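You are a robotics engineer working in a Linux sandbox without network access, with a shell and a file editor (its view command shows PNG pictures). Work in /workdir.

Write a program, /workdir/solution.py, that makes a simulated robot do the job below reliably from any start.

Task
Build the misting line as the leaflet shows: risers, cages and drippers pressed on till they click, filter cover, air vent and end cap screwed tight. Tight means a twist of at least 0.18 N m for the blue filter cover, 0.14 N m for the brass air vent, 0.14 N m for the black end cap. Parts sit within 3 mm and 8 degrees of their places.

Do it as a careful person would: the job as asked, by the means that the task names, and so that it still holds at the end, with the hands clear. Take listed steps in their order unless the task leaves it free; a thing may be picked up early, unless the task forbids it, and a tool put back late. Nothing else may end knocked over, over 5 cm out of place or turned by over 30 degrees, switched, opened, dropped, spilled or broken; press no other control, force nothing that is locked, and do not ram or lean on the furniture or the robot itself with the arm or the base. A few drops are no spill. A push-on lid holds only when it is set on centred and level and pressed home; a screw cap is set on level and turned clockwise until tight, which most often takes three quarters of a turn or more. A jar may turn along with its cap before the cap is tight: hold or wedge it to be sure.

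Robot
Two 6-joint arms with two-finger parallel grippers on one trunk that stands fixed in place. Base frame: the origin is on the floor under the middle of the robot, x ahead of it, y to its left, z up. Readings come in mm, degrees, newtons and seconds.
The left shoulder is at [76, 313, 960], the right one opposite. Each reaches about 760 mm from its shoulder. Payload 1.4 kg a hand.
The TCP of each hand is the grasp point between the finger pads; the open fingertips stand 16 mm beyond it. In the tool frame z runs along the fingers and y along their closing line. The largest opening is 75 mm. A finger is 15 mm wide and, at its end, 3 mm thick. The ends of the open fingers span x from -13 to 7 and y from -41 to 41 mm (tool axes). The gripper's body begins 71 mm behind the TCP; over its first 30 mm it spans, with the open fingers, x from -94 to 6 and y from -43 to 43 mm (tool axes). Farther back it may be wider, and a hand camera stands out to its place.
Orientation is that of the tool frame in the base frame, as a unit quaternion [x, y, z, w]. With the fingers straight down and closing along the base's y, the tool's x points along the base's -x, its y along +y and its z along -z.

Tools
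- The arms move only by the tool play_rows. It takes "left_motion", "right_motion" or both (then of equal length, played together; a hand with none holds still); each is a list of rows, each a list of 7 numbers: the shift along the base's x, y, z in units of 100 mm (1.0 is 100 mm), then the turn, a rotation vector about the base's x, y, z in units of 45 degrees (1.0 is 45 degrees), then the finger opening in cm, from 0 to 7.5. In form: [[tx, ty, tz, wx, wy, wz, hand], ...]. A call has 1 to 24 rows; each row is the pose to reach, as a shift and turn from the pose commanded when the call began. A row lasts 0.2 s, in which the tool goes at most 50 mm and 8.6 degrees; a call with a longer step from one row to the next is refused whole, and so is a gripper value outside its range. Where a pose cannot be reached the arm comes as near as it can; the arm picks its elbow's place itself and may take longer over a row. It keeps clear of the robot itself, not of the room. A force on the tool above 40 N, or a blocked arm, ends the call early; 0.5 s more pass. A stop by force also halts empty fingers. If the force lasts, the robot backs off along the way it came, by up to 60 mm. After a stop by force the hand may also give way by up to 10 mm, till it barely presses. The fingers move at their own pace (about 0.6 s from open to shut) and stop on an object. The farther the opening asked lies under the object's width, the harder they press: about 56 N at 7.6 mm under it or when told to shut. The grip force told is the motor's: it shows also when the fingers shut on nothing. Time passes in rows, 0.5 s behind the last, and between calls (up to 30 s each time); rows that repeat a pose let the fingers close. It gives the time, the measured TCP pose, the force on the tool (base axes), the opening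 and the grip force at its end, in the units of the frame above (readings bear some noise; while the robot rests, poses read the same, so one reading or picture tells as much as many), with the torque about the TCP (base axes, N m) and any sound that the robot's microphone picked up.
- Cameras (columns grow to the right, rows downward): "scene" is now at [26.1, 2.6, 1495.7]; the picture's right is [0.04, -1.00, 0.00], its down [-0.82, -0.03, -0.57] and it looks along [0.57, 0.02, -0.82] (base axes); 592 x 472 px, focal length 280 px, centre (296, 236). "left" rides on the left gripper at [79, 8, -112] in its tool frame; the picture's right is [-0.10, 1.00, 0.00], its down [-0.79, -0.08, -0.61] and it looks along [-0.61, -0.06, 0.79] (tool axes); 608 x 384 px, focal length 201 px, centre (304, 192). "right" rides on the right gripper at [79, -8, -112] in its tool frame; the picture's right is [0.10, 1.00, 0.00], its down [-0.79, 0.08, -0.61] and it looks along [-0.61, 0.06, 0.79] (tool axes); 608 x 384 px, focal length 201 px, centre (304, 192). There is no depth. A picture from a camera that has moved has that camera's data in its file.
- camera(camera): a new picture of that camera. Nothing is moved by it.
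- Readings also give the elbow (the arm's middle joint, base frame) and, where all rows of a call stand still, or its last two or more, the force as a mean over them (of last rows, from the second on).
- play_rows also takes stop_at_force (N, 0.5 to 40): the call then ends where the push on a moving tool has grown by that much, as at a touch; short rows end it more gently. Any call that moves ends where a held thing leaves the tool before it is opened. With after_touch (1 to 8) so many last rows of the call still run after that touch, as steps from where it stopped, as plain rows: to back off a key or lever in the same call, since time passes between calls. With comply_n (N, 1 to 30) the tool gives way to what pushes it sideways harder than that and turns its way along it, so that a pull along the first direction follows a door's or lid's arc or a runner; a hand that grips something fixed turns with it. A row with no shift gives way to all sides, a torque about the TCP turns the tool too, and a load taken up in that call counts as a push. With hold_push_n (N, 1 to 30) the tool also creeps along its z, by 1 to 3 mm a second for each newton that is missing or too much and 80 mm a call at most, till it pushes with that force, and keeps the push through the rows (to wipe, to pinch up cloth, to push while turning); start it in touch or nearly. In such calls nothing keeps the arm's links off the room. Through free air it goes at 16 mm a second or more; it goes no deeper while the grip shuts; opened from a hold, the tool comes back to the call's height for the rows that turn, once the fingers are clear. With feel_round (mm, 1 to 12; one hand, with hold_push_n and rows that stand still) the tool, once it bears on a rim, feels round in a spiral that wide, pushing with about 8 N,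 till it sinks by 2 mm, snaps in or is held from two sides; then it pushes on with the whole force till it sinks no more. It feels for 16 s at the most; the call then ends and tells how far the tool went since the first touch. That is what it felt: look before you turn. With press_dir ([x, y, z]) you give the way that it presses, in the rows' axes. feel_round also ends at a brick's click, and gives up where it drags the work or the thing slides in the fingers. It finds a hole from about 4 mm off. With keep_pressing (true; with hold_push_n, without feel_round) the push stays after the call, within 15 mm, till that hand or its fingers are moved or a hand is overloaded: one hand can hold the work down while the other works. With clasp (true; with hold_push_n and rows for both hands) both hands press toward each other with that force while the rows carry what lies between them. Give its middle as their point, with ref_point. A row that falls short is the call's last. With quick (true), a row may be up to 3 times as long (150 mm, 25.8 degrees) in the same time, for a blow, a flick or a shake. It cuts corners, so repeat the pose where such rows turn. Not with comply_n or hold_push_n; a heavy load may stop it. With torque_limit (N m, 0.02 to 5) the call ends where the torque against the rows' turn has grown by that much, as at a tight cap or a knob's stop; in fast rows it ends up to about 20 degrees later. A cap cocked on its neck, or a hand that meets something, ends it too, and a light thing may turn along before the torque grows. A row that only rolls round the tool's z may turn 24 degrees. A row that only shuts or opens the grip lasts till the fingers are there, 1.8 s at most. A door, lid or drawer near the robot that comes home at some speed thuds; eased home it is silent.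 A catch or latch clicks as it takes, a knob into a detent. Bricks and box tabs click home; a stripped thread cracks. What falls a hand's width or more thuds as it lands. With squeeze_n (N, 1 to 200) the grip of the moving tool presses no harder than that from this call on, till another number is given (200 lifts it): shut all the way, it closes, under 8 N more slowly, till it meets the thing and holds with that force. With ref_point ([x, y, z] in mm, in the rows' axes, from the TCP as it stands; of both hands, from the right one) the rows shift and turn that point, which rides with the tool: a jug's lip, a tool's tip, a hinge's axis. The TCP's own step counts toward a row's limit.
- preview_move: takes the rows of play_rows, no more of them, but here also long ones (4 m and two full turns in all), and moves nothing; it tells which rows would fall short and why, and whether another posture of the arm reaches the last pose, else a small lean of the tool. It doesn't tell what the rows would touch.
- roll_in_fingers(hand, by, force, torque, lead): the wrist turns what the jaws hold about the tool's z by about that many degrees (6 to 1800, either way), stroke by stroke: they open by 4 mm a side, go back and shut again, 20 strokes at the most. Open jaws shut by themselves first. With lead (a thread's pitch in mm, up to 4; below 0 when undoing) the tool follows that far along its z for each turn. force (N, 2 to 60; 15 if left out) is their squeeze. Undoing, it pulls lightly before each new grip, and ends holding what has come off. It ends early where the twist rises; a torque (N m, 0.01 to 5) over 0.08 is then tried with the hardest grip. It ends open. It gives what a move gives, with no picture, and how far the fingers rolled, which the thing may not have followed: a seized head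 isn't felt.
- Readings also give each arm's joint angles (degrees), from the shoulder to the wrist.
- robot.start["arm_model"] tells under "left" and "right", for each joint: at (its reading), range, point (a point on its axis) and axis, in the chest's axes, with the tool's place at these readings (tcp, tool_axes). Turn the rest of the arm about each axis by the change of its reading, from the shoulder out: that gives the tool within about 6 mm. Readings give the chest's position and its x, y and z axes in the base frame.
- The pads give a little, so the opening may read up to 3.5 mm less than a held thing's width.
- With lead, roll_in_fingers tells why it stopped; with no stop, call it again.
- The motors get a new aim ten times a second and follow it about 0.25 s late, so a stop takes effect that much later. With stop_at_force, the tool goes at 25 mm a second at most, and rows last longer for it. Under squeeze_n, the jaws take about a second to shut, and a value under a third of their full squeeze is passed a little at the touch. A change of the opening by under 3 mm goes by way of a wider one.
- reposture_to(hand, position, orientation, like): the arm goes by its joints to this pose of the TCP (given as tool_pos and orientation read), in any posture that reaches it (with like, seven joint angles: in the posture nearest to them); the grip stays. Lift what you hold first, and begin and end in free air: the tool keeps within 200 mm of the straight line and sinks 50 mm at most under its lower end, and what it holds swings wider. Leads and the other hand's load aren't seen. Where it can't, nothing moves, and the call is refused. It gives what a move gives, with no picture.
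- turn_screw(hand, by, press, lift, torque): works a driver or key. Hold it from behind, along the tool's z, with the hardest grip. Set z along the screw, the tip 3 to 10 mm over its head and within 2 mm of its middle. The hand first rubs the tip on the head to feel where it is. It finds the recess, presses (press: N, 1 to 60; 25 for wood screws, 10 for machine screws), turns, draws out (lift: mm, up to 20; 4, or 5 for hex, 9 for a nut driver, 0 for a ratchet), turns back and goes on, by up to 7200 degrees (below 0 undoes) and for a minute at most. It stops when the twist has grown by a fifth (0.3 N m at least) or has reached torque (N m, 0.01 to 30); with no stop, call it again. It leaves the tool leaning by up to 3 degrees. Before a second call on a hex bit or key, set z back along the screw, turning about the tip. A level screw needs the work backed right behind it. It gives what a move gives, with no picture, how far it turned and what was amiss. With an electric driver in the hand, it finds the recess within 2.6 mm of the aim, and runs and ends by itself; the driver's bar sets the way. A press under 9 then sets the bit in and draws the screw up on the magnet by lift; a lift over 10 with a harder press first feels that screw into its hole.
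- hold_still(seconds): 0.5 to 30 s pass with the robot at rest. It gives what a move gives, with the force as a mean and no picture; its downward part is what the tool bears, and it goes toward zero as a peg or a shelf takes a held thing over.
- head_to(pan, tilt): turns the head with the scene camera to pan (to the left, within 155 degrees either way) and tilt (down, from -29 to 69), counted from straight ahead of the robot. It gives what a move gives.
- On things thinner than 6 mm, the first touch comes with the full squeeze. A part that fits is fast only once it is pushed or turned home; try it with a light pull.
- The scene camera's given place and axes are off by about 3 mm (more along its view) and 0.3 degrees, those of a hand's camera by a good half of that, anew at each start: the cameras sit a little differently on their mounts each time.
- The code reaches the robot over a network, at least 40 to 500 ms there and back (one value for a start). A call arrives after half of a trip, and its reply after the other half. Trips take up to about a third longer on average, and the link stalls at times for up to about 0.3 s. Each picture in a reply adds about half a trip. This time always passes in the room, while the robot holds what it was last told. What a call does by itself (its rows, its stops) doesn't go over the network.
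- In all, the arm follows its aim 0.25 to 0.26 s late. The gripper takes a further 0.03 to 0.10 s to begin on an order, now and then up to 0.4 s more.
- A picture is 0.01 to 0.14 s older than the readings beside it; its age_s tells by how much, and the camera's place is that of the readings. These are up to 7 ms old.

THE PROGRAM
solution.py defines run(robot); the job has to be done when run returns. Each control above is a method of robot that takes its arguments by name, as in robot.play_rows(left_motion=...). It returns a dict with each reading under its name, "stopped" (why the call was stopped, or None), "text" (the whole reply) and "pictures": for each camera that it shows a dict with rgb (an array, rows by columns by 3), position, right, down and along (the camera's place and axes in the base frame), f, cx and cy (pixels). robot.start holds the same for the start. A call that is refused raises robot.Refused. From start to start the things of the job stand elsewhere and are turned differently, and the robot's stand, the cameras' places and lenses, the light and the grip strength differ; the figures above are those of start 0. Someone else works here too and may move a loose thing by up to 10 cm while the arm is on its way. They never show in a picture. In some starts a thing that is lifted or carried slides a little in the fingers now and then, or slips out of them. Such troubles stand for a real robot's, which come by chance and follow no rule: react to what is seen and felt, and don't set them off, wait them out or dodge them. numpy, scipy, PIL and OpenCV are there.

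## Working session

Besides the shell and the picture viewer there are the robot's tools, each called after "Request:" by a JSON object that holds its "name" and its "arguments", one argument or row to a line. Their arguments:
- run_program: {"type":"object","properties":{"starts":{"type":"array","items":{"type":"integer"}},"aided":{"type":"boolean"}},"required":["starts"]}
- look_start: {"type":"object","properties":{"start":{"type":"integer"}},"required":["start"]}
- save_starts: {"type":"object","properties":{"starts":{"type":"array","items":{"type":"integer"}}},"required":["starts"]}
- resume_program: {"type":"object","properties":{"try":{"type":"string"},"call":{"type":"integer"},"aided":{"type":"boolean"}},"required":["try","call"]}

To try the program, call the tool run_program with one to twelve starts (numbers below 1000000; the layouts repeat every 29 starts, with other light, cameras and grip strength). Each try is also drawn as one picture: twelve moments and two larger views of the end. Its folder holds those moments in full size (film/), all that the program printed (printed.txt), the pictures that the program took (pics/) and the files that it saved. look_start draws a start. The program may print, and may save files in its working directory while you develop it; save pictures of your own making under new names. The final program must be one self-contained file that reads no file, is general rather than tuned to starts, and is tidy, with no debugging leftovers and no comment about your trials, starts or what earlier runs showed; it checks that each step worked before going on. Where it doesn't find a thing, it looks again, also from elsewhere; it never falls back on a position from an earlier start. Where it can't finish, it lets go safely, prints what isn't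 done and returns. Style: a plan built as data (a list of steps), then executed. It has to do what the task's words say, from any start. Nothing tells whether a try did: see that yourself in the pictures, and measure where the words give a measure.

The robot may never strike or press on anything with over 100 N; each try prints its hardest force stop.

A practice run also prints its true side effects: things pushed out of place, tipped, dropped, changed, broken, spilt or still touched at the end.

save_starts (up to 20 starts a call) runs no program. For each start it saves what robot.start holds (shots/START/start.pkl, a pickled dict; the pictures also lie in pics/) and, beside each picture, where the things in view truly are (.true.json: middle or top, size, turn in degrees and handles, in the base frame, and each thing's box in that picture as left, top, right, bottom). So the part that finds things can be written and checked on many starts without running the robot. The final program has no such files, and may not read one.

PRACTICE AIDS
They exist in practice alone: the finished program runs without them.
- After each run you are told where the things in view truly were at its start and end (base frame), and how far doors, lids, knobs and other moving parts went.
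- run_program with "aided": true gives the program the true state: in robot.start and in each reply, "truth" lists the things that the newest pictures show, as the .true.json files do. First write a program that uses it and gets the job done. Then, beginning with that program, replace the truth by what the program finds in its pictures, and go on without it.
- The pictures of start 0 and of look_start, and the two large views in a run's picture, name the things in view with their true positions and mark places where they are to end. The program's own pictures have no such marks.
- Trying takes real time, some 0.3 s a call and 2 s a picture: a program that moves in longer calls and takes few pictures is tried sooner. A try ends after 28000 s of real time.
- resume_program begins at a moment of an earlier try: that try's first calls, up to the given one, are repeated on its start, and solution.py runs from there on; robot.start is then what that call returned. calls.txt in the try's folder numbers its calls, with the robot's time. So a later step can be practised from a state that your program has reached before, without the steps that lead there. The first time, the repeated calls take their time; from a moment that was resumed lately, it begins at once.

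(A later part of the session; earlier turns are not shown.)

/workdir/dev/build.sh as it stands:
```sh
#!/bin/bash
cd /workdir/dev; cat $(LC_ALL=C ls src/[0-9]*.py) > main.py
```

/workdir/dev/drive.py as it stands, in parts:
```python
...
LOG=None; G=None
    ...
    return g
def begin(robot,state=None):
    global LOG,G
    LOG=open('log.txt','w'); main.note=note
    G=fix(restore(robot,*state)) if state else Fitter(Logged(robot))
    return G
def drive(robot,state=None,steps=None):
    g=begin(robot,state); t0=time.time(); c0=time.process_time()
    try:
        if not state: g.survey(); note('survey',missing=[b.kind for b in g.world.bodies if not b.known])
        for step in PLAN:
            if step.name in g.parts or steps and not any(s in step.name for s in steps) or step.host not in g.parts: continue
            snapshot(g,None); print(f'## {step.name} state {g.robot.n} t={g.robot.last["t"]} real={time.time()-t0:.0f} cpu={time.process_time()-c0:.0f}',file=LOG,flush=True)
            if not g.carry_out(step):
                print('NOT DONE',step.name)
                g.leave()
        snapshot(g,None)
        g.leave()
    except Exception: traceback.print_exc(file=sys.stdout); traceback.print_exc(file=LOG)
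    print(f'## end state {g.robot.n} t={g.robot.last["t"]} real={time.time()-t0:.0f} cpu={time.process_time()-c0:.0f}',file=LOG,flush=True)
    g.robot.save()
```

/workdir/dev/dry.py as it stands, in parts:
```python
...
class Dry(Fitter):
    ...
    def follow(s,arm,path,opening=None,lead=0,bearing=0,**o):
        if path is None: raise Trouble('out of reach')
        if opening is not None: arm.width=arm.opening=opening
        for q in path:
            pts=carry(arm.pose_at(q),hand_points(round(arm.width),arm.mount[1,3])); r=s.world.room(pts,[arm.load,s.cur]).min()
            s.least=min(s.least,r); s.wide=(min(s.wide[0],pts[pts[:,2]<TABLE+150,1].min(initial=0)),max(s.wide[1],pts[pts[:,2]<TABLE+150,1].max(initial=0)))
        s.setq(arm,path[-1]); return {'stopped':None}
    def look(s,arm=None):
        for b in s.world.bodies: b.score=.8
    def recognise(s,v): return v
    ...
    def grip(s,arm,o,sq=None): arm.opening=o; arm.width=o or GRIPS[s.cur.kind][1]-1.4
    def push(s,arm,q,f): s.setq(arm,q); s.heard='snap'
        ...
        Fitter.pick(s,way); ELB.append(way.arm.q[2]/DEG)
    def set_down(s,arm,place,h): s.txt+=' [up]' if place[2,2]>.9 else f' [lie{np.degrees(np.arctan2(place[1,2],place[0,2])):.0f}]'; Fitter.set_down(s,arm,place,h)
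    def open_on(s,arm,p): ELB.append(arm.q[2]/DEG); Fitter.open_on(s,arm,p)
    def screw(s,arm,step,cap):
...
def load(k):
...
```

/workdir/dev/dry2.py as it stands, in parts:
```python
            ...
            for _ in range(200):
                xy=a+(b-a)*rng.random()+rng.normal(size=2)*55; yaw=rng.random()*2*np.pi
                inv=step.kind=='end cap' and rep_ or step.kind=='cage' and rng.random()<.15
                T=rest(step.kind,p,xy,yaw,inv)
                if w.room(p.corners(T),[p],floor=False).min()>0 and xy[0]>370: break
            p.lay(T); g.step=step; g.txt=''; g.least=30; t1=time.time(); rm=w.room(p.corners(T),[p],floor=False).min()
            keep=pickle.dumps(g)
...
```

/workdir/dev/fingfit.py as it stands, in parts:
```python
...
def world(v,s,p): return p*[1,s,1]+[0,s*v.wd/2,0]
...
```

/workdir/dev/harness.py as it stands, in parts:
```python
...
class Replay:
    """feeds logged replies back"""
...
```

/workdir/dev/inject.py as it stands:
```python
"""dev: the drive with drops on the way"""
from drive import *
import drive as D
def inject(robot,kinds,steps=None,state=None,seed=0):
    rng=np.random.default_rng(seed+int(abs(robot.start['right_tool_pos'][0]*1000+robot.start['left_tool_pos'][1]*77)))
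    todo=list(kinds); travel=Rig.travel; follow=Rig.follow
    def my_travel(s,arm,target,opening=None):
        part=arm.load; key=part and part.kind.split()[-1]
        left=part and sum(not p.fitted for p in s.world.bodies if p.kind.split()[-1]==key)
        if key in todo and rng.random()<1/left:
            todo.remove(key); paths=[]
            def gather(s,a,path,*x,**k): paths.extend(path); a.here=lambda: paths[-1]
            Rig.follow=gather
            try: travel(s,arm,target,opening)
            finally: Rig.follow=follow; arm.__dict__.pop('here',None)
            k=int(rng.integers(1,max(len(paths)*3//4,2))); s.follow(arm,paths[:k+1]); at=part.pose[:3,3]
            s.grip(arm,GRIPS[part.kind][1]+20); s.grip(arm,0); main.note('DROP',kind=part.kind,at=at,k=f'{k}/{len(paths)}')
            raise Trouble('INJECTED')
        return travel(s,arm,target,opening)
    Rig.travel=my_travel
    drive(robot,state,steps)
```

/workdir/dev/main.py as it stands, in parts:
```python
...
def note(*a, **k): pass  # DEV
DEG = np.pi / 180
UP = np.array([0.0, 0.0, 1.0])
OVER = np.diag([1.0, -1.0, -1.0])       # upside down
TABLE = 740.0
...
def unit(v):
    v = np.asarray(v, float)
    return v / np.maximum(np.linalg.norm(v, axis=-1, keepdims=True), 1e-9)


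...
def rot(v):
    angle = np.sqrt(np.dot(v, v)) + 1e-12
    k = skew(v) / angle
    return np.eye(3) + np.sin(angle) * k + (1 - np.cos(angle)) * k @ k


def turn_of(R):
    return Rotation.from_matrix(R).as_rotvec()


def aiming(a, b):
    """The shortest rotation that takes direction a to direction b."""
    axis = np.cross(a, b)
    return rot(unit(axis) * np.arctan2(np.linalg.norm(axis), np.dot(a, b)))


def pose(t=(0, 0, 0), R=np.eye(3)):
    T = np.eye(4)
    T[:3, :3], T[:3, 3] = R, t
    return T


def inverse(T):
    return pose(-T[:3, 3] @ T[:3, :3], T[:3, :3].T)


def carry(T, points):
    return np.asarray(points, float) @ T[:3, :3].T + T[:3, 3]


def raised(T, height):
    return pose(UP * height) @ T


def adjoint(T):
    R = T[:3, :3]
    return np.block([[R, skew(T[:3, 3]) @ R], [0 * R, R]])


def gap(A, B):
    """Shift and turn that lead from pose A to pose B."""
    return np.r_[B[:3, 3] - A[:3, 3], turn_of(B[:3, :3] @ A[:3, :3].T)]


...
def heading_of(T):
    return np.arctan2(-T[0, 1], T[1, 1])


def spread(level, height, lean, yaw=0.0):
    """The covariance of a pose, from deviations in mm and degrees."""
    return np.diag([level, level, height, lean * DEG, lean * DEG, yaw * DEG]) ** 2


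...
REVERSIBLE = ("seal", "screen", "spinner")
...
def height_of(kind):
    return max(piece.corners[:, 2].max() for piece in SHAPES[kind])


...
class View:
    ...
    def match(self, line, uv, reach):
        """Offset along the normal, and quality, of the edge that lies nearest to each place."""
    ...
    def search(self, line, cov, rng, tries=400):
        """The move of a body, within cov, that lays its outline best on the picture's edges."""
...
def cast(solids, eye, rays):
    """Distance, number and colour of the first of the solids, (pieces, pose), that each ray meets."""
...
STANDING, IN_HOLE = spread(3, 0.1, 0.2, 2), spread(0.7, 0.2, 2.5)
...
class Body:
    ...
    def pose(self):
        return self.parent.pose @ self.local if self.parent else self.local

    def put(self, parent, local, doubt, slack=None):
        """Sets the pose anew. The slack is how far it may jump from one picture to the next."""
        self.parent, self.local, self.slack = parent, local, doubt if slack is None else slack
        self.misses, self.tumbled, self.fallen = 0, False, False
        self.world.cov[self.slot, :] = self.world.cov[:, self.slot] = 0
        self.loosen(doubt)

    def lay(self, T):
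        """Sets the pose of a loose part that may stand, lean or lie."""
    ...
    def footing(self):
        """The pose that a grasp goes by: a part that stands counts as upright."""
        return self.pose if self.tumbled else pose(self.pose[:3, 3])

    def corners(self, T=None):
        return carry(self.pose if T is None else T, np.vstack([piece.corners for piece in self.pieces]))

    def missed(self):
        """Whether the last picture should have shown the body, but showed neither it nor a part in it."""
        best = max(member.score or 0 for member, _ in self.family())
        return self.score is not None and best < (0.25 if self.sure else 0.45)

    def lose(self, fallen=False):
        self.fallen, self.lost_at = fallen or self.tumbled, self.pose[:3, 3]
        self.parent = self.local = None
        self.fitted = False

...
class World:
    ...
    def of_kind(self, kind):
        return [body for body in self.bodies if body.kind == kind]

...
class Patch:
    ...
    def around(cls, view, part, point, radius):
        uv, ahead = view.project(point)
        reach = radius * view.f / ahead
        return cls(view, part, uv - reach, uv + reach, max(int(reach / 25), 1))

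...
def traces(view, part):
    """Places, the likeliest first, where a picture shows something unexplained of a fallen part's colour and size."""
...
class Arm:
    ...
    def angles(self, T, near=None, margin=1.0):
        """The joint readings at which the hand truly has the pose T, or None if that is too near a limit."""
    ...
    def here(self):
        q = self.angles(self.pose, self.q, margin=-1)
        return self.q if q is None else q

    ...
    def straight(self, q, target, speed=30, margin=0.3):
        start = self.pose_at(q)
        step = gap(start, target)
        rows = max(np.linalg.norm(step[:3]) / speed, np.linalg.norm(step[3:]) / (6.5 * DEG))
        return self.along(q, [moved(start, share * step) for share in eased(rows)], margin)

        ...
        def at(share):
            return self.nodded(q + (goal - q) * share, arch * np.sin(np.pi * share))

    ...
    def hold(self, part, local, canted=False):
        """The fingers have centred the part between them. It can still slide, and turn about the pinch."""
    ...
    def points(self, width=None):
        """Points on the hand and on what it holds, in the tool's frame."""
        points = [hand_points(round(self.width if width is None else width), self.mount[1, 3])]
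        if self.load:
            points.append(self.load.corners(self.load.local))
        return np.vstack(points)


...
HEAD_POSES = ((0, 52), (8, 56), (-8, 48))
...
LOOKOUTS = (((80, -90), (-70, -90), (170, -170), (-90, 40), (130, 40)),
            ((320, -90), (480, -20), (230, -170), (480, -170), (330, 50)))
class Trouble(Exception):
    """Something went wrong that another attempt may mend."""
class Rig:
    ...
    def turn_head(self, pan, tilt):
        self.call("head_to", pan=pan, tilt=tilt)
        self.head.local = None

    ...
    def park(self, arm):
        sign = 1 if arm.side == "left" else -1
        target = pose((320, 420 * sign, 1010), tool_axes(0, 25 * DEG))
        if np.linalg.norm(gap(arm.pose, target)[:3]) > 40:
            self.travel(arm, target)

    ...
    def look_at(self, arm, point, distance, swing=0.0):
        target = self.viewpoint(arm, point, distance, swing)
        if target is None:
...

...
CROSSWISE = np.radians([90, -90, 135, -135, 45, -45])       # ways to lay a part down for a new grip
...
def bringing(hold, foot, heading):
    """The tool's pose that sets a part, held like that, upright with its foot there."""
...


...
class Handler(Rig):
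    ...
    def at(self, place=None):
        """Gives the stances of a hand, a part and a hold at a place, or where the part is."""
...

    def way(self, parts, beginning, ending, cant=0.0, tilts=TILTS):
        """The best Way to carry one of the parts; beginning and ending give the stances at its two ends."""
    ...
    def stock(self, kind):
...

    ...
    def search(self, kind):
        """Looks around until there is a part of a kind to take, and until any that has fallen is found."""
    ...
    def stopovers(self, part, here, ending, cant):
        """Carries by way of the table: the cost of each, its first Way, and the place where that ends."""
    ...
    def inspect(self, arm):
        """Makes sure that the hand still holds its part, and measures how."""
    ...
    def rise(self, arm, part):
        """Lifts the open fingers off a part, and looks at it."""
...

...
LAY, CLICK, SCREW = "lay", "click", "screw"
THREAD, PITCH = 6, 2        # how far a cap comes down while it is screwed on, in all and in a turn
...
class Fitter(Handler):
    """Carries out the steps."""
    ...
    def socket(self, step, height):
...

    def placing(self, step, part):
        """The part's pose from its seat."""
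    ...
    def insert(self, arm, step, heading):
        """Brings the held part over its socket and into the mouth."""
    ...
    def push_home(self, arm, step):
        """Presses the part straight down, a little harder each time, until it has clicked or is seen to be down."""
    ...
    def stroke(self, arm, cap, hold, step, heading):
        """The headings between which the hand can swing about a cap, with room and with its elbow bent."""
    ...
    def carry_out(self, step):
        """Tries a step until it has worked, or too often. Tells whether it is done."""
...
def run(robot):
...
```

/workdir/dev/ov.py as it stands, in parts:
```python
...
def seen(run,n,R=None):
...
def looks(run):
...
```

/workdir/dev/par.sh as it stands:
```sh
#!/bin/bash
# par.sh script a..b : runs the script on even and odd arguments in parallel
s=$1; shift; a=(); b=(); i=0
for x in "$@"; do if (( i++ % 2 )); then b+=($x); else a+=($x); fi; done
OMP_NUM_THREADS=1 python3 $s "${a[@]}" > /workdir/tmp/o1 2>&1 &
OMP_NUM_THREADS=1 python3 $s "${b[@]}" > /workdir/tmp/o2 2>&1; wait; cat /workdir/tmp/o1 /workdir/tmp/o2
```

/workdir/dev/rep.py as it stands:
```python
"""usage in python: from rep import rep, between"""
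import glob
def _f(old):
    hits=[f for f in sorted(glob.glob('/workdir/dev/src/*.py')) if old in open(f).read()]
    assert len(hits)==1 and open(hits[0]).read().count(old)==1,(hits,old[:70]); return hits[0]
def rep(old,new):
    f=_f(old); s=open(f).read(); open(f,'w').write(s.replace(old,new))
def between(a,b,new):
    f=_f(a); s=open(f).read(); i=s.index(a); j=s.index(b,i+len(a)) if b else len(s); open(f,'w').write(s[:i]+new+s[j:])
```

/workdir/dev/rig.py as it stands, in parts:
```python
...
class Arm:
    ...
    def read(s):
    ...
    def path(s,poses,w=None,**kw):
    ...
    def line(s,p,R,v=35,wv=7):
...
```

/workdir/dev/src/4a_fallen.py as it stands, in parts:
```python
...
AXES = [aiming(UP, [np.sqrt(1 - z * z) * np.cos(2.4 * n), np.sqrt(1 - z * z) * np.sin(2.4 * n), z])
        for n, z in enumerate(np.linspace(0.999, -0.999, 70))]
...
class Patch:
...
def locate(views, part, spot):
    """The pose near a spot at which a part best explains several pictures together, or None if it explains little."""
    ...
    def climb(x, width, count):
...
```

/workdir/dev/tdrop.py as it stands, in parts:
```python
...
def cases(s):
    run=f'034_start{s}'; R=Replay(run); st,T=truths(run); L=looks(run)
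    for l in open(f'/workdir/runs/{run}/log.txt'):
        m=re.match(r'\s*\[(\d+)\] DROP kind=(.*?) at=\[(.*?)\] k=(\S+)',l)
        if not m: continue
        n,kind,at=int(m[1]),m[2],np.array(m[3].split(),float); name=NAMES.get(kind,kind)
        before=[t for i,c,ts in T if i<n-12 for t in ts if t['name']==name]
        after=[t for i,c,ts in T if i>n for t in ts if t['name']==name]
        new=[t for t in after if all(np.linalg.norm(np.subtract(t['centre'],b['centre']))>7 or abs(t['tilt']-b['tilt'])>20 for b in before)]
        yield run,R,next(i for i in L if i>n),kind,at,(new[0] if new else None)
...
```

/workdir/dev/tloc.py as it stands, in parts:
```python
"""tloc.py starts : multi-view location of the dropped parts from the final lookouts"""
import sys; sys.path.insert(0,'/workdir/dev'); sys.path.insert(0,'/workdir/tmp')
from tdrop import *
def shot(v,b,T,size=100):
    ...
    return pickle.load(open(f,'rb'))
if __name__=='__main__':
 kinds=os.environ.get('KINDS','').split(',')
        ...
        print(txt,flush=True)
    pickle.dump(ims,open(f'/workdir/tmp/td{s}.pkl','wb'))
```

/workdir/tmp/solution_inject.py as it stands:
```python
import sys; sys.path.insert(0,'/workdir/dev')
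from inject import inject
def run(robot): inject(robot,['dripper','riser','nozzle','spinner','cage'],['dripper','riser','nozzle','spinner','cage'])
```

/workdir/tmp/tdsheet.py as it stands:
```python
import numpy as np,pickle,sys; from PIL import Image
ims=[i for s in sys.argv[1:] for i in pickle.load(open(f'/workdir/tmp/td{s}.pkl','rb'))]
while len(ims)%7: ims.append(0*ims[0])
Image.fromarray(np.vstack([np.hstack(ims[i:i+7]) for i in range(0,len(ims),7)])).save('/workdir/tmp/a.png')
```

View /workdir/tmp/a.png

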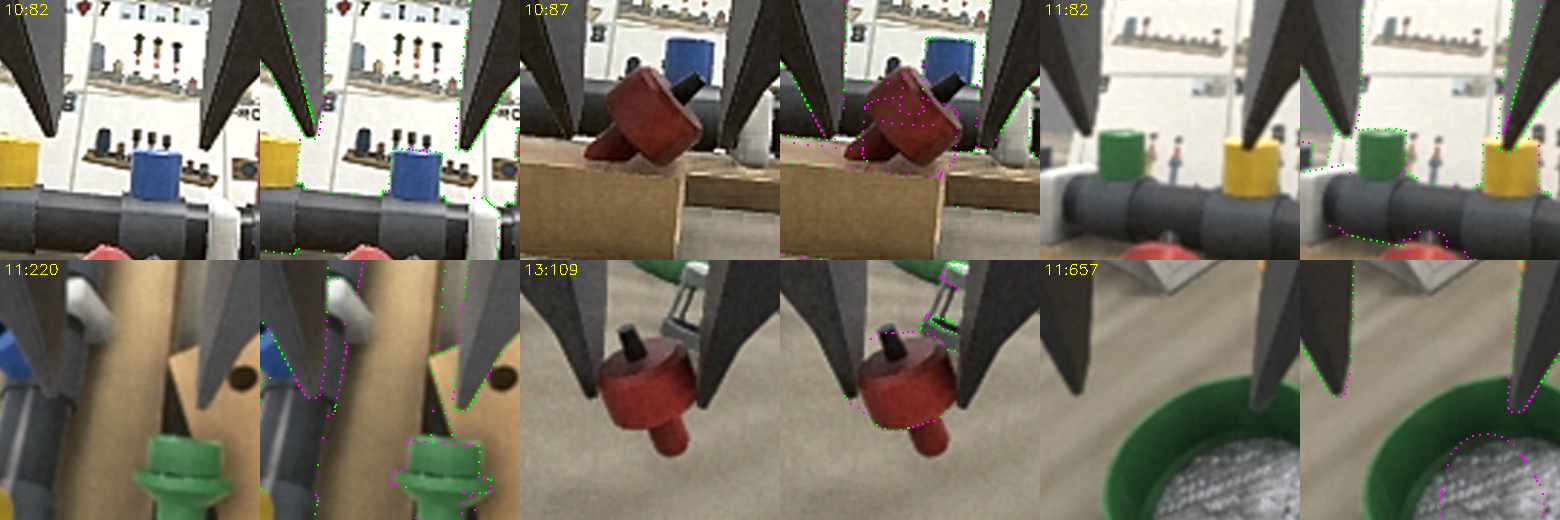

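```bash
cd /workdir/dev; cat > tloc2.py <<'E'
"""tloc2.py run.. : locate again at each examine of a run"""
import sys; sys.path.insert(0,'/workdir/dev'); sys.path.insert(0,'/workdir/tmp')
from tloc import *
def cases2(run):
    f=f'/workdir/tmp/cache/ex{run}.pkl'
    if not os.path.exists(f):
        R=Replay(run); L=looks(run); out=[]; seen_=[]
        for l in open(f'/workdir/runs/{run}/log.txt'):
            m=re.search(r'DROP kind=(.*?) at',l)
            if m: kind=m[1]
            m=re.match(r'\s*\[(\d+)\] examine spot=\[(.*?)\] views=(\d+) found=True',l)
            if m:
                n,spot,k=int(m[1]),np.array(m[2].split(),float),int(m[3])
                if any(np.linalg.norm(spot-o)<10 for o in seen_): continue
                seen_.append(spot); V=[]
                for i in [i for i in L if i<=n][-k:]:
                    g,arm,v=seen(run,i,R); g.robot=None; v.slopes={}; V.append(v)
                out.append((n,kind,spot,V))
        pickle.dump(out,open(f,'wb'))
    return pickle.load(open(f,'rb'))
if __name__=='__main__':
 kinds=os.environ.get('KINDS','').split(',')
 for s in sys.argv[1:]:
    ims=[]
    for n,kind,spot,V in cases2(f'035_start{s}'):
        if kinds!=[''] and kind.split()[-1] not in kinds: continue
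        w=V[-1].camera.world; b=next(p for p in w.of_kind(kind) if not p.known)
        t0=time.time(); ok=locate(V,b,spot) is not None; P,q,ar,ex=b.dbg[:4]
        print(f"{s}:{n} {kind:11s} {time.time()-t0:.1f}s {'OK' if ok else 'no'} q{q:.2f} a{ar:.2f} x{ex:.2f} qa{q*ar:.2f}",P[:3,3].round(),P[:3,2],*b.dbg[4:],flush=True)
        im=np.hstack([shot(v,b,P) for v in (V[0],V[-1])]); cv2.putText(im,f'{s}:{n}',(2,10),0,.4,(255,255,0)); ims.append(im)
    pickle.dump(ims,open(f'/workdir/tmp/td{s}.pkl','wb'))
E
cp src/4a_fallen.py ../tmp/4a_old.py
python3 - <<'E'
from rep import rep, between
rep('''    best = min((climb(x, 2 + size / 8, 60) for x in sorted(starts, key=loss)[:10]), key=loss)
    over = np.r_[best[:3], size * turn_of(rot(best[3:] / size) @ OVER)]
    best = min((climb(climb(x, 1 + size / 10, 90), 1.2, 90) for x in (best, over)), key=loss)
''','''    best = min((climb(x, 2 + size / 8, 60) for x in sorted(starts, key=loss)[:10]), key=loss)
    starts = [best] + sorted((np.r_[best[:3], size * turn_of(R)] for R in AXES), key=loss)[:9]
    starts.append(np.r_[best[:3], size * turn_of(rot(best[3:] / size) @ OVER)])
    starts = sorted((climb(x, 1 + size / 10, 70) for x in starts), key=loss)
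    best = min((climb(climb(x, 1.5, 100), 0.8, 100) for x in starts[:3]), key=loss)
''')
E
./build.sh; time ./par.sh tloc2.py 4 9 10 11 12 13;  python3 ../tmp/tdsheet.py 4 9 10 11 12 13
```

```text
4:42 dripper     5.7s OK q0.50 a1.12 x1.31 qa0.56 [506.   6. 743.] [-0.1 -0.   1. ]
4:550 blue riser  4.9s no q0.67 a0.37 x0.61 qa0.25 [731. -66. 756.] [ 0.82 -0.5   0.28]
4:607 nozzle      3.9s OK q0.59 a1.03 x1.48 qa0.60 [547. 166. 748.] [-0.87 -0.49 -0.04]
10:43 dripper     4.4s OK q0.62 a1.15 x1.09 qa0.71 [528.   9. 756.] [-0.15 -0.66  0.73]
10:208 green riser 4.1s OK q0.49 a0.69 x1.33 qa0.34 [711.  57. 747.] [0.23 0.97 0.08]
10:335 nozzle      3.8s OK q0.64 a0.96 x1.21 qa0.62 [ 578. -292.  748.] [ 0.07  1.   -0.06]
10:483 cage        7.0s OK q0.63 a2.08 x1.11 qa1.31 [ 702. -346.  782.] [ 0.01  0.   -1.  ]
12:71 dripper     5.9s OK q0.64 a1.15 x1.23 qa0.74 [456. -53. 743.] [ 0.44 -0.77  0.47]
12:223 yellow riser 8.9s OK q0.59 a0.94 x0.82 qa0.56 [475. 124. 744.] [0.   0.01 1.  ]
12:320 nozzle      3.1s OK q0.69 a1.07 x1.30 qa0.74 [ 519. -110.  746.] [0.12 0.99 0.08]
12:531 cage        6.7s OK q0.68 a1.75 x0.96 qa1.19 [ 359. -298.  782.] [ 0.03  0.01 -1.  ]
9:73 dripper     5.6s OK q0.70 a1.12 x1.18 qa0.78 [536.  19. 765.] [ 0.77 -0.05 -0.64]
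9:180 blue riser  7.6s OK q0.60 a0.93 x0.76 qa0.55 [503. 129. 759.] [ 0.   -0.01  1.  ]
9:312 nozzle      3.3s OK q0.54 a1.01 x1.29 qa0.55 [595. -19. 759.] [ 0.3   0.95 -0.05]
9:337 spinner     2.2s OK q0.49 a1.21 x1.00 qa0.60 [493.  39. 768.] [ 0.39  0.92 -0.01]
9:428 cage        6.7s OK q0.65 a1.77 x1.15 qa1.15 [ 549. -314.  754.] [ 1.    0.08 -0.01]
11:78 dripper     6.6s OK q0.58 a0.95 x1.14 qa0.56 [538.  22. 757.] [0.64 0.23 0.73]
11:132 dripper     5.8s OK q0.80 a1.18 x1.14 qa0.94 [ 374. -142.  766.] [-0.46  0.52 -0.72]
11:217 green riser 6.6s OK q0.50 a1.02 x1.24 qa0.51 [565.  81. 743.] [-0.14 -0.92  0.38]
11:331 nozzle      4.5s OK q0.41 a0.79 x1.12 qa0.32 [ 496. -126.  758.] [-0.06 -0.07  1.  ]
11:523 spinner     2.3s OK q0.68 a1.46 x1.32 qa0.99 [496.  54. 760.] [-0.05  0.01  1.  ]
11:622 cage        6.1s OK q0.51 a1.87 x0.99 qa0.96 [ 618. -466.  750.] [-0.76  0.3   0.58]
13:89 dripper     7.7s OK q0.47 a1.18 x1.04 qa0.56 [ 621. -104.  801.] [0.01 0.02 1.  ]
13:133 dripper     6.0s OK q0.60 a1.11 x1.35 qa0.67 [ 413. -131.  742.] [0.4  0.76 0.52]
13:309 yellow riser 7.1s OK q0.62 a1.06 x1.18 qa0.65 [566.  21. 743.] [-0.81  0.46  0.36]
13:404 nozzle      3.3s OK q0.66 a1.06 x1.38 qa0.70 [520. -32. 748.] [-0.23  0.97  0.04]
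13:645 spinner     2.3s OK q0.67 a1.43 x1.54 qa0.96 [507. -34. 750.] [ 0.05  0.05 -1.  ]
13:1120 cage        7.4s OK q0.67 a1.74 x0.99 qa1.16 [ 499. -301.  782.] [ 0.03  0.   -1.  ]
real	1m44.228s
user	2m48.175s
sys	0m1.345s
```

View /workdir/tmp/a.png

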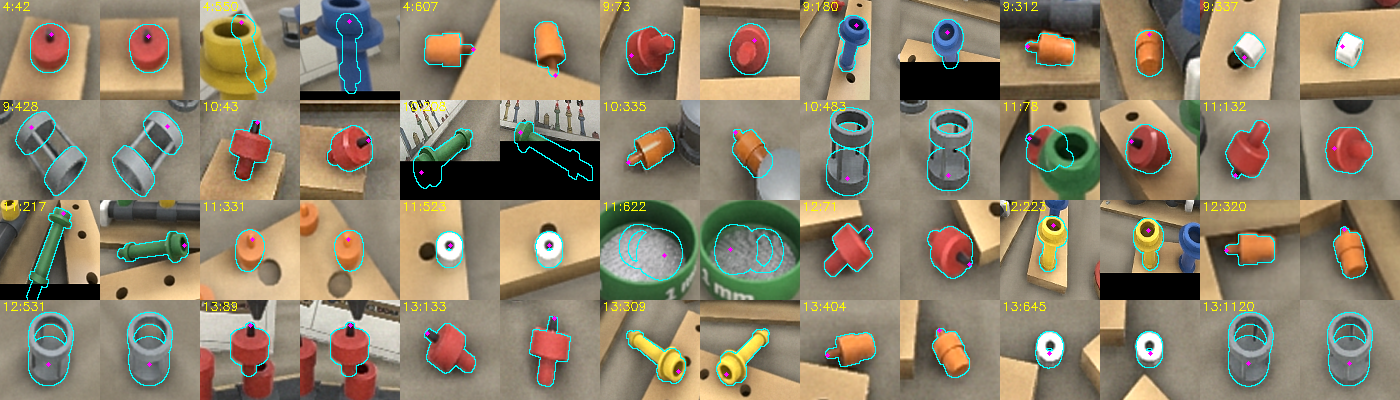

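```bash
cd /workdir/dev; python3 - <<'E'
from rep import rep, between
# bodies
between('''    def lay(self, T):''','''    def footing(self):''','''    def tumble(self, T):
        """Sets the pose, roughly, of a loose part that may stand, lean or lie."""
        at_middle = adjoint(pose(UP * height_of(self.kind) / 2))
        doubt = at_middle @ spread(1.5, 1.5, 4) @ at_middle.T
        self.put(None, T, doubt, 4 * doubt)
        self.tumbled = self.sure = True

    def stand(self):
        """Counts a tumbled part as standing, in its holder or elsewhere, if it is upright."""
        T = self.pose
        if self.kind in REVERSIBLE and T[2, 2] < 0:
            T = T @ pose(UP * height_of(self.kind), OVER)
        if T[2, 2] > np.cos(8 * DEG):
            holder, seat = self.home or (None, None)
            if holder and holder.known and np.linalg.norm(gap(holder.pose @ seat, T)[:3]) < 3.5:
                self.put(holder, seat, IN_HOLE)
            elif T[2, 3] < TABLE + 2.5:
                self.put(None, pose([*T[:2, 3], TABLE]), STANDING)
            else:
                self.put(None, pose(T[:3, 3], aiming(UP, T[:3, 2])), IN_HOLE + spread(1, 1, 0))

''')
rep('''        self.fallen, self.lost_at = fallen or self.tumbled, self.pose[:3, 3]
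''','''        self.fallen, self.lost_at = fallen or self.tumbled, self.corners().mean(0)
''')
rep('''    near = np.mgrid[-42:43:3, -42:43:3, 2:70:3].reshape(3, -1).T + [*spot[:2], TABLE]
''','''    near = np.mgrid[-42:43:3, -42:43:3, -54:55:3].reshape(3, -1).T + spot
    near = near[near[:, 2] > TABLE]
''')
rep('''    for R in AXES:
        level = np.abs(near[:, 2] - TABLE + (corners @ R[2]).min()) < 2
        starts.append(np.r_[near[np.argmax(votes * level)], size * turn_of(R)])''','''    for R in AXES:
        on_table = np.abs(near[:, 2] - TABLE + (corners @ R[2]).min()) < 2
        starts.append(np.r_[near[np.argmax(votes * on_table)], size * turn_of(R)])''')
between('''    def views(self):''','''    def stopovers(self''','''    def around(self, spot):
        """Pictures of a spot from one side after another."""
        arms = sorted(self.arms, key=lambda arm: np.linalg.norm(arm.chain.points[0] - spot))
        swings = np.radians([-40, 0, 40, -70, 70, -20, 20] + self.world.rng.uniform(-10, 10, 7))
        return filter(None, (self.look_at(arm, spot, 190, swing) for arm in arms for swing in swings))

    def views(self, spots):
        """Pictures of some spots, then of the whole table: with the head's camera, and with the hands'."""
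        for spot in spots:
            yield from itertools.islice(self.around(spot), 1)
        for pan, tilt in HEAD_POSES:
            for arm in self.arms:
                self.park(arm)
            self.turn_head(pan, tilt)
            yield self.recognise(self.look())
        for arm, lookouts in zip(self.arms, LOOKOUTS):
            for x, y in lookouts:
                yield from filter(None, [self.look_at(arm, carry(self.world.line.pose, [x, y, 0]), 230)])

    def search(self, kind):
        """Looks around until there is a part of a kind to take, and until any that has fallen is found."""
        parts, examined = self.world.of_kind(kind), []
        for view in self.views([np.r_[part.lost_at[:2], TABLE] for part in parts if part.fallen]):
            for part in parts:
                for spot in traces(view, part)[:2] + [part.lost_at] if part.fallen else ():
                    if part.fallen and all(np.linalg.norm(spot - other) > 25 for other in examined):
                        examined.append(spot)
                        self.examine(part, spot)
            if self.stock(kind) and not any(part.fallen for part in parts):
                return
        for part in parts:      # what wasn't found as fallen may stand, and the other way round
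            part.fallen = not (part.known or part.fallen)
        if not self.stock(kind):
            raise Trouble(f"no {kind} is in sight")

    def examine(self, part, spot):
        """Looks at a spot from several sides, to see whether a fallen part is there, and how it lies."""
        views, clear, lost_at = [], 0, part.lost_at
        for view in self.around(spot):
            views.append(view)
            to = spot - view.pose[:3, 3]
            clear += cast(view.solids, view.pose[:3, 3], unit([to]))[0][0] > np.linalg.norm(to) - 20
            if clear == 3:
                break
        place = locate(views, part, spot) if len(views) > 1 else None
        note('examine', spot=spot, views=len(views), found=place is not None, fit=np.array(part.dbg[1:]) if len(views) > 1 else None, foot=place if place is None else place[:3, 3], axis=place if place is None else place[:3, 2])  # DEV
        if place is not None:
            part.tumble(place)
            scores = [part.score or 0 for _ in itertools.islice(self.around(part.corners().mean(0)), 3)]
            note('verify', scores=np.array(scores), foot=part.pose[:3, 3] if part.known else None, axis=part.pose[:3, 2] if part.known else None)  # DEV
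            if part.known and max(scores, default=0) > 0.5:
                return part.stand()
            part.local, part.fallen, part.lost_at = None, True, lost_at

    def free_places(self, part, lying=False):
        """Places on the table with room around them, those in easiest reach of both hands first.

        Each is a pair of poses: where the part is let go, and where it comes to rest.
        """
        spots = np.array([(x, y, TABLE) for x in range(370, 560, 15) for y in range(-300, 301, 15)], float)
        room = np.min([self.world.room(spots + [x, y, 8], [part], floor=False)
                       for x, y in ((0, 0), (-25, 0), (0, 22), (0, -22))], axis=0)
        spots = spots[room > 27]
        while len(spots):
            spot = spots[np.argmin(np.linalg.norm(spots[:, :2] - [430, 0], axis=1))]
            spots = spots[np.linalg.norm(spots - spot, axis=1) > 55]
            yield pose(spot), pose(spot)
            for yaw in CROSSWISE if lying else ():
                level, tipped = (laid(part, spot, yaw, lean * DEG) for lean in (90, 120))
                if self.world.room(part.corners(level), [part], floor=False).min() > 12:
                    yield from ((level, level), (tipped, level))

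''')
rep('''            for place in self.free_places(part, part.tumbled):
                first = self.way([part], here, self.at(place), cant, tilts)
                second = first and self.way([part], self.at(place), ending)
                if second:
                    yield first.cost + second.cost + 0.5 + abs(cant), first, place''','''            for place, rest in self.free_places(part, part.tumbled):
                first = self.way([part], here, self.at(place), cant, tilts)
                second = first and self.way([part], self.at(rest), ending)
                if second:
                    yield first.cost + second.cost + 0.5 + abs(cant) + gap(place, rest)[3:].any(), first, place''')
rep('''        for place in itertools.chain(self.free_places(part), self.free_places(part, lying=True)):''','''        for place, _ in itertools.chain(self.free_places(part), self.free_places(part, lying=True)):''')
rep('''def remembered(stance):''','''def laid(part, spot, yaw, lean):
    """The pose of a part that leans like that and touches the table, with its middle over a spot."""
    T = pose(R=rot(UP * yaw) @ rot([0, lean, 0])) @ pose(-UP * height_of(part.kind) / 2)
    return pose(spot - UP * part.corners(T)[:, 2].min()) @ T


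def remembered(stance):''')
rep('''        part.lay(pose([*part.pose[:2, 3], place[2, 3]], place[:3, :3]))
        self.rise(arm, part)
''','''        part.tumble(pose([*part.pose[:2, 3], place[2, 3]], place[:3, :3]))
        part.stand()
        self.rise(arm, part)
        if part.tumbled or part.missed():
            part.lose(fallen=True)
''')
rep('''        if part.missed():
            raise Trouble(f"the {part.kind} isn't between the fingers")''','''        if part.missed():
            part.sure = False
            raise Trouble(f"the {part.kind} isn't between the fingers")''')
between('''    def push_home(self, arm, step):''','''    def stroke(self''','''    def push_home(self, arm, step, regrip=True):
        """Presses the part straight down, a little harder each time, until it has clicked or is seen to be down."""
        def down():
            place = self.placing(step, part)[:3, 3] - UP * rest
            return np.hypot(*place[:2]) < 2.8 and place[2] < (4.5 if step.fastening == LAY else 2.8)

        part, rest, clicks = arm.load, THREAD * (step.fastening == SCREW), step.fastening == CLICK
        seated = bringing(part.local, self.socket(step, step.seat + rest), heading_of(arm.pose))
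        self.follow(arm, arm.straight(arm.here(), raised(seated, 2), 5, 0.1), bearing=0.5)
        for force in (2, 4, 7):
            self.push(arm, arm.angles(seated, arm.here(), margin=-1), force)
            if not clicks:
                self.look(arm)
            note('push', n=force, at=self.placing(step, part)[:3, 3] - UP * rest, force=arm.force, heard=self.heard, part=part)  # DEV
            if "snap" in self.heard if clicks else down():
                return
            if force > 2 and (not clicks or self.placing(step, part)[2, 3] > 6):
                break
        if clicks and regrip:
            self.inspect(arm)
            if down() and (part.score or 0) > 0.5:      # it is cocked in its hole, and rights itself when let go
                self.open_on(arm, part)
                self.grip(arm, 0)
                arm.hold(part, inverse(arm.pose) @ pose(self.socket(step, step.seat + 1)))
                note('regrip', width=arm.width)  # DEV
                return self.push_home(arm, step, regrip=False)
        raise Trouble(f"the {step.kind} doesn't go home")

''')
rep("+ gap(place, rest)[3:].any(), first, place","+ (place is not rest and place[2, 2] < 1), first, place")
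rep("            yield pose(spot), pose(spot)\n","            yield (pose(spot),) * 2\n")
rep("+ (place is not rest and place[2, 2] < 1), first, place","+ (place is not rest), first, place")
E
sed -i 's/p.lay(T);/p.tumble(T);/' dry2.py
python3 - <<'E'
s=open('/workdir/dev/dry.py').read()
s=s.replace("Fitter.set_down(s,arm,place,h)\n","p=arm.load; Fitter.set_down(s,arm,place,h); s.lay(p,place)\n    def lay(s,p,T):\n        if not p.known: p.tumble(laid(p,np.r_[p.lost_at[:2],TABLE],np.arctan2(T[1,2],T[0,2]),np.pi/2))\n")
s=s.replace("""f' [lie{np.degrees(np.arctan2(place[1,2],place[0,2])):.0f}]'""","""f' [{"tip" if place[2,2]<-.2 else "lie"}{np.degrees(np.arctan2(place[1,2],place[0,2])):.0f}]'""")
open('/workdir/dev/dry.py','w').write(s)
s=open('/workdir/dev/dry2.py').read()
s=s.replace("xy=a+(b-a)*rng.random()+rng.normal(size=2)*55","xy=a+(b-a)*rng.random()**3+rng.normal(size=2)*45").replace("rng.random()<.15","rep_").replace(">0 and xy[0]>370",">0 and xy[0]>350")
open('/workdir/dev/dry2.py','w').write(s)
E
./build.sh; export STEPS="cover,vent,dripper 1,yellow nozzle,yellow cage,blue cage"; (for k in 2 0; do OMP_NUM_THREADS=1 timeout 500 python3 dry2.py $k > ../tmp/d$k.txt 2>&1 & done; wait); cat ../tmp/d2.txt ../tmp/d0.txt
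```

```text
2 cover        (724,353) yaw+33 t93 r29 33s ok l135c-69-45$1.4 [lie45] l90+48+7 [lie-135] l50+40.$1.5<120> room 11
2 cover        (776,328) yaw+20 t93 r30 30s ok l150c-53-24$4.4 [lie45] l90+48+7 [lie-135] l50+40.$1.5<120> room 9
0 cover        (646,333) yaw+6 t93 r21 18s ok l135-3+8 [lie90] l50+9.$1.5<120> room 11
0 cover        (657,332) yaw-97 t93 r10 20s ok l90-164-170$1.9 [lie90] l50+9.$1.5<120> room 10
0 vent         (372,145) yaw+1 t92 r21 158s ok l105+28+15 [lie-135] l60c+23-58$1.2 [up] l40.+25$2.7<45> room 6
0 vent         (453,148) yaw-127 t92 r5 73s ok r35c+154+111$2.5 [up] l40.+25$2.7<45> room 2
0 dripper      (524,-13) yaw-7 t90 r4 7s ok r120-33-21 [lie135] r67-35+40 room 4
0 dripper      (542,-37) yaw+140 t90 r4 4s FAIL no way to b room 30
0 nozzle       (495,-36) yaw-136 t90 r0 4s FAIL no way to b room 30
0 nozzle       (561,-94) yaw+86 t90 r10 9s ok r90+147+151$1.5 [lie-135] l67+41. room 1
0 cage         (620,-307) yaw+19 t90 r30 9s ok r120+1-31 [lie135] r58-38. room 6
0 cage         (535,-183) yaw-151 t180 r14 11s ok r135-150+144$1.2 [tip135] r58-38. room 4
0 cage         (563,-239) yaw-26 t90 r13 11s ok r120-8-26 [lie135] r58-38. room 4
0 cage         (629,-236) yaw-96 t180 r3 9s ok r135-163+156$1.1 [tip135] r58-30. room 2
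```

```bash
cd /workdir/dev; python3 - <<'E'
from rep import rep, between
rep("for place, rest in self.free_places(part, part.tumbled):","for place, rest in itertools.islice(self.free_places(part, part.tumbled), 70):")
s=open('inject.py').read()
s=s.replace("k=int(rng.integers(1,max(len(paths)*3//4,2))); s.follow(arm,paths[:k+1]);","k=int(rng.random()**2*len(paths)*.7); k and s.follow(arm,paths[:k]);")
s=s.replace("rng.random()<1/left","rng.random()<1/left**2")
open('inject.py','w').write(s)
s=open('drive.py').read()
s=s.replace("            if not g.carry_out(step):","            if not g.carry_out(step):").replace("def begin(robot,state=None):\n    global LOG,G\n","def begin(robot,state=None):\n    global LOG,G\n")
open('drive.py','w').write(s)
E
./build.sh
cat > ../solution.py <<'E'
import sys; sys.path.insert(0,'/workdir/dev')
import main; main.ATTEMPTS=5
from inject import inject
def run(robot): inject(robot,['seal','screen','cover','cap','vent','dripper','riser','nozzle','spinner','cage'])
E
cp ../solution.py ../tmp/solution_inject.py
```

```text
(no output)
```

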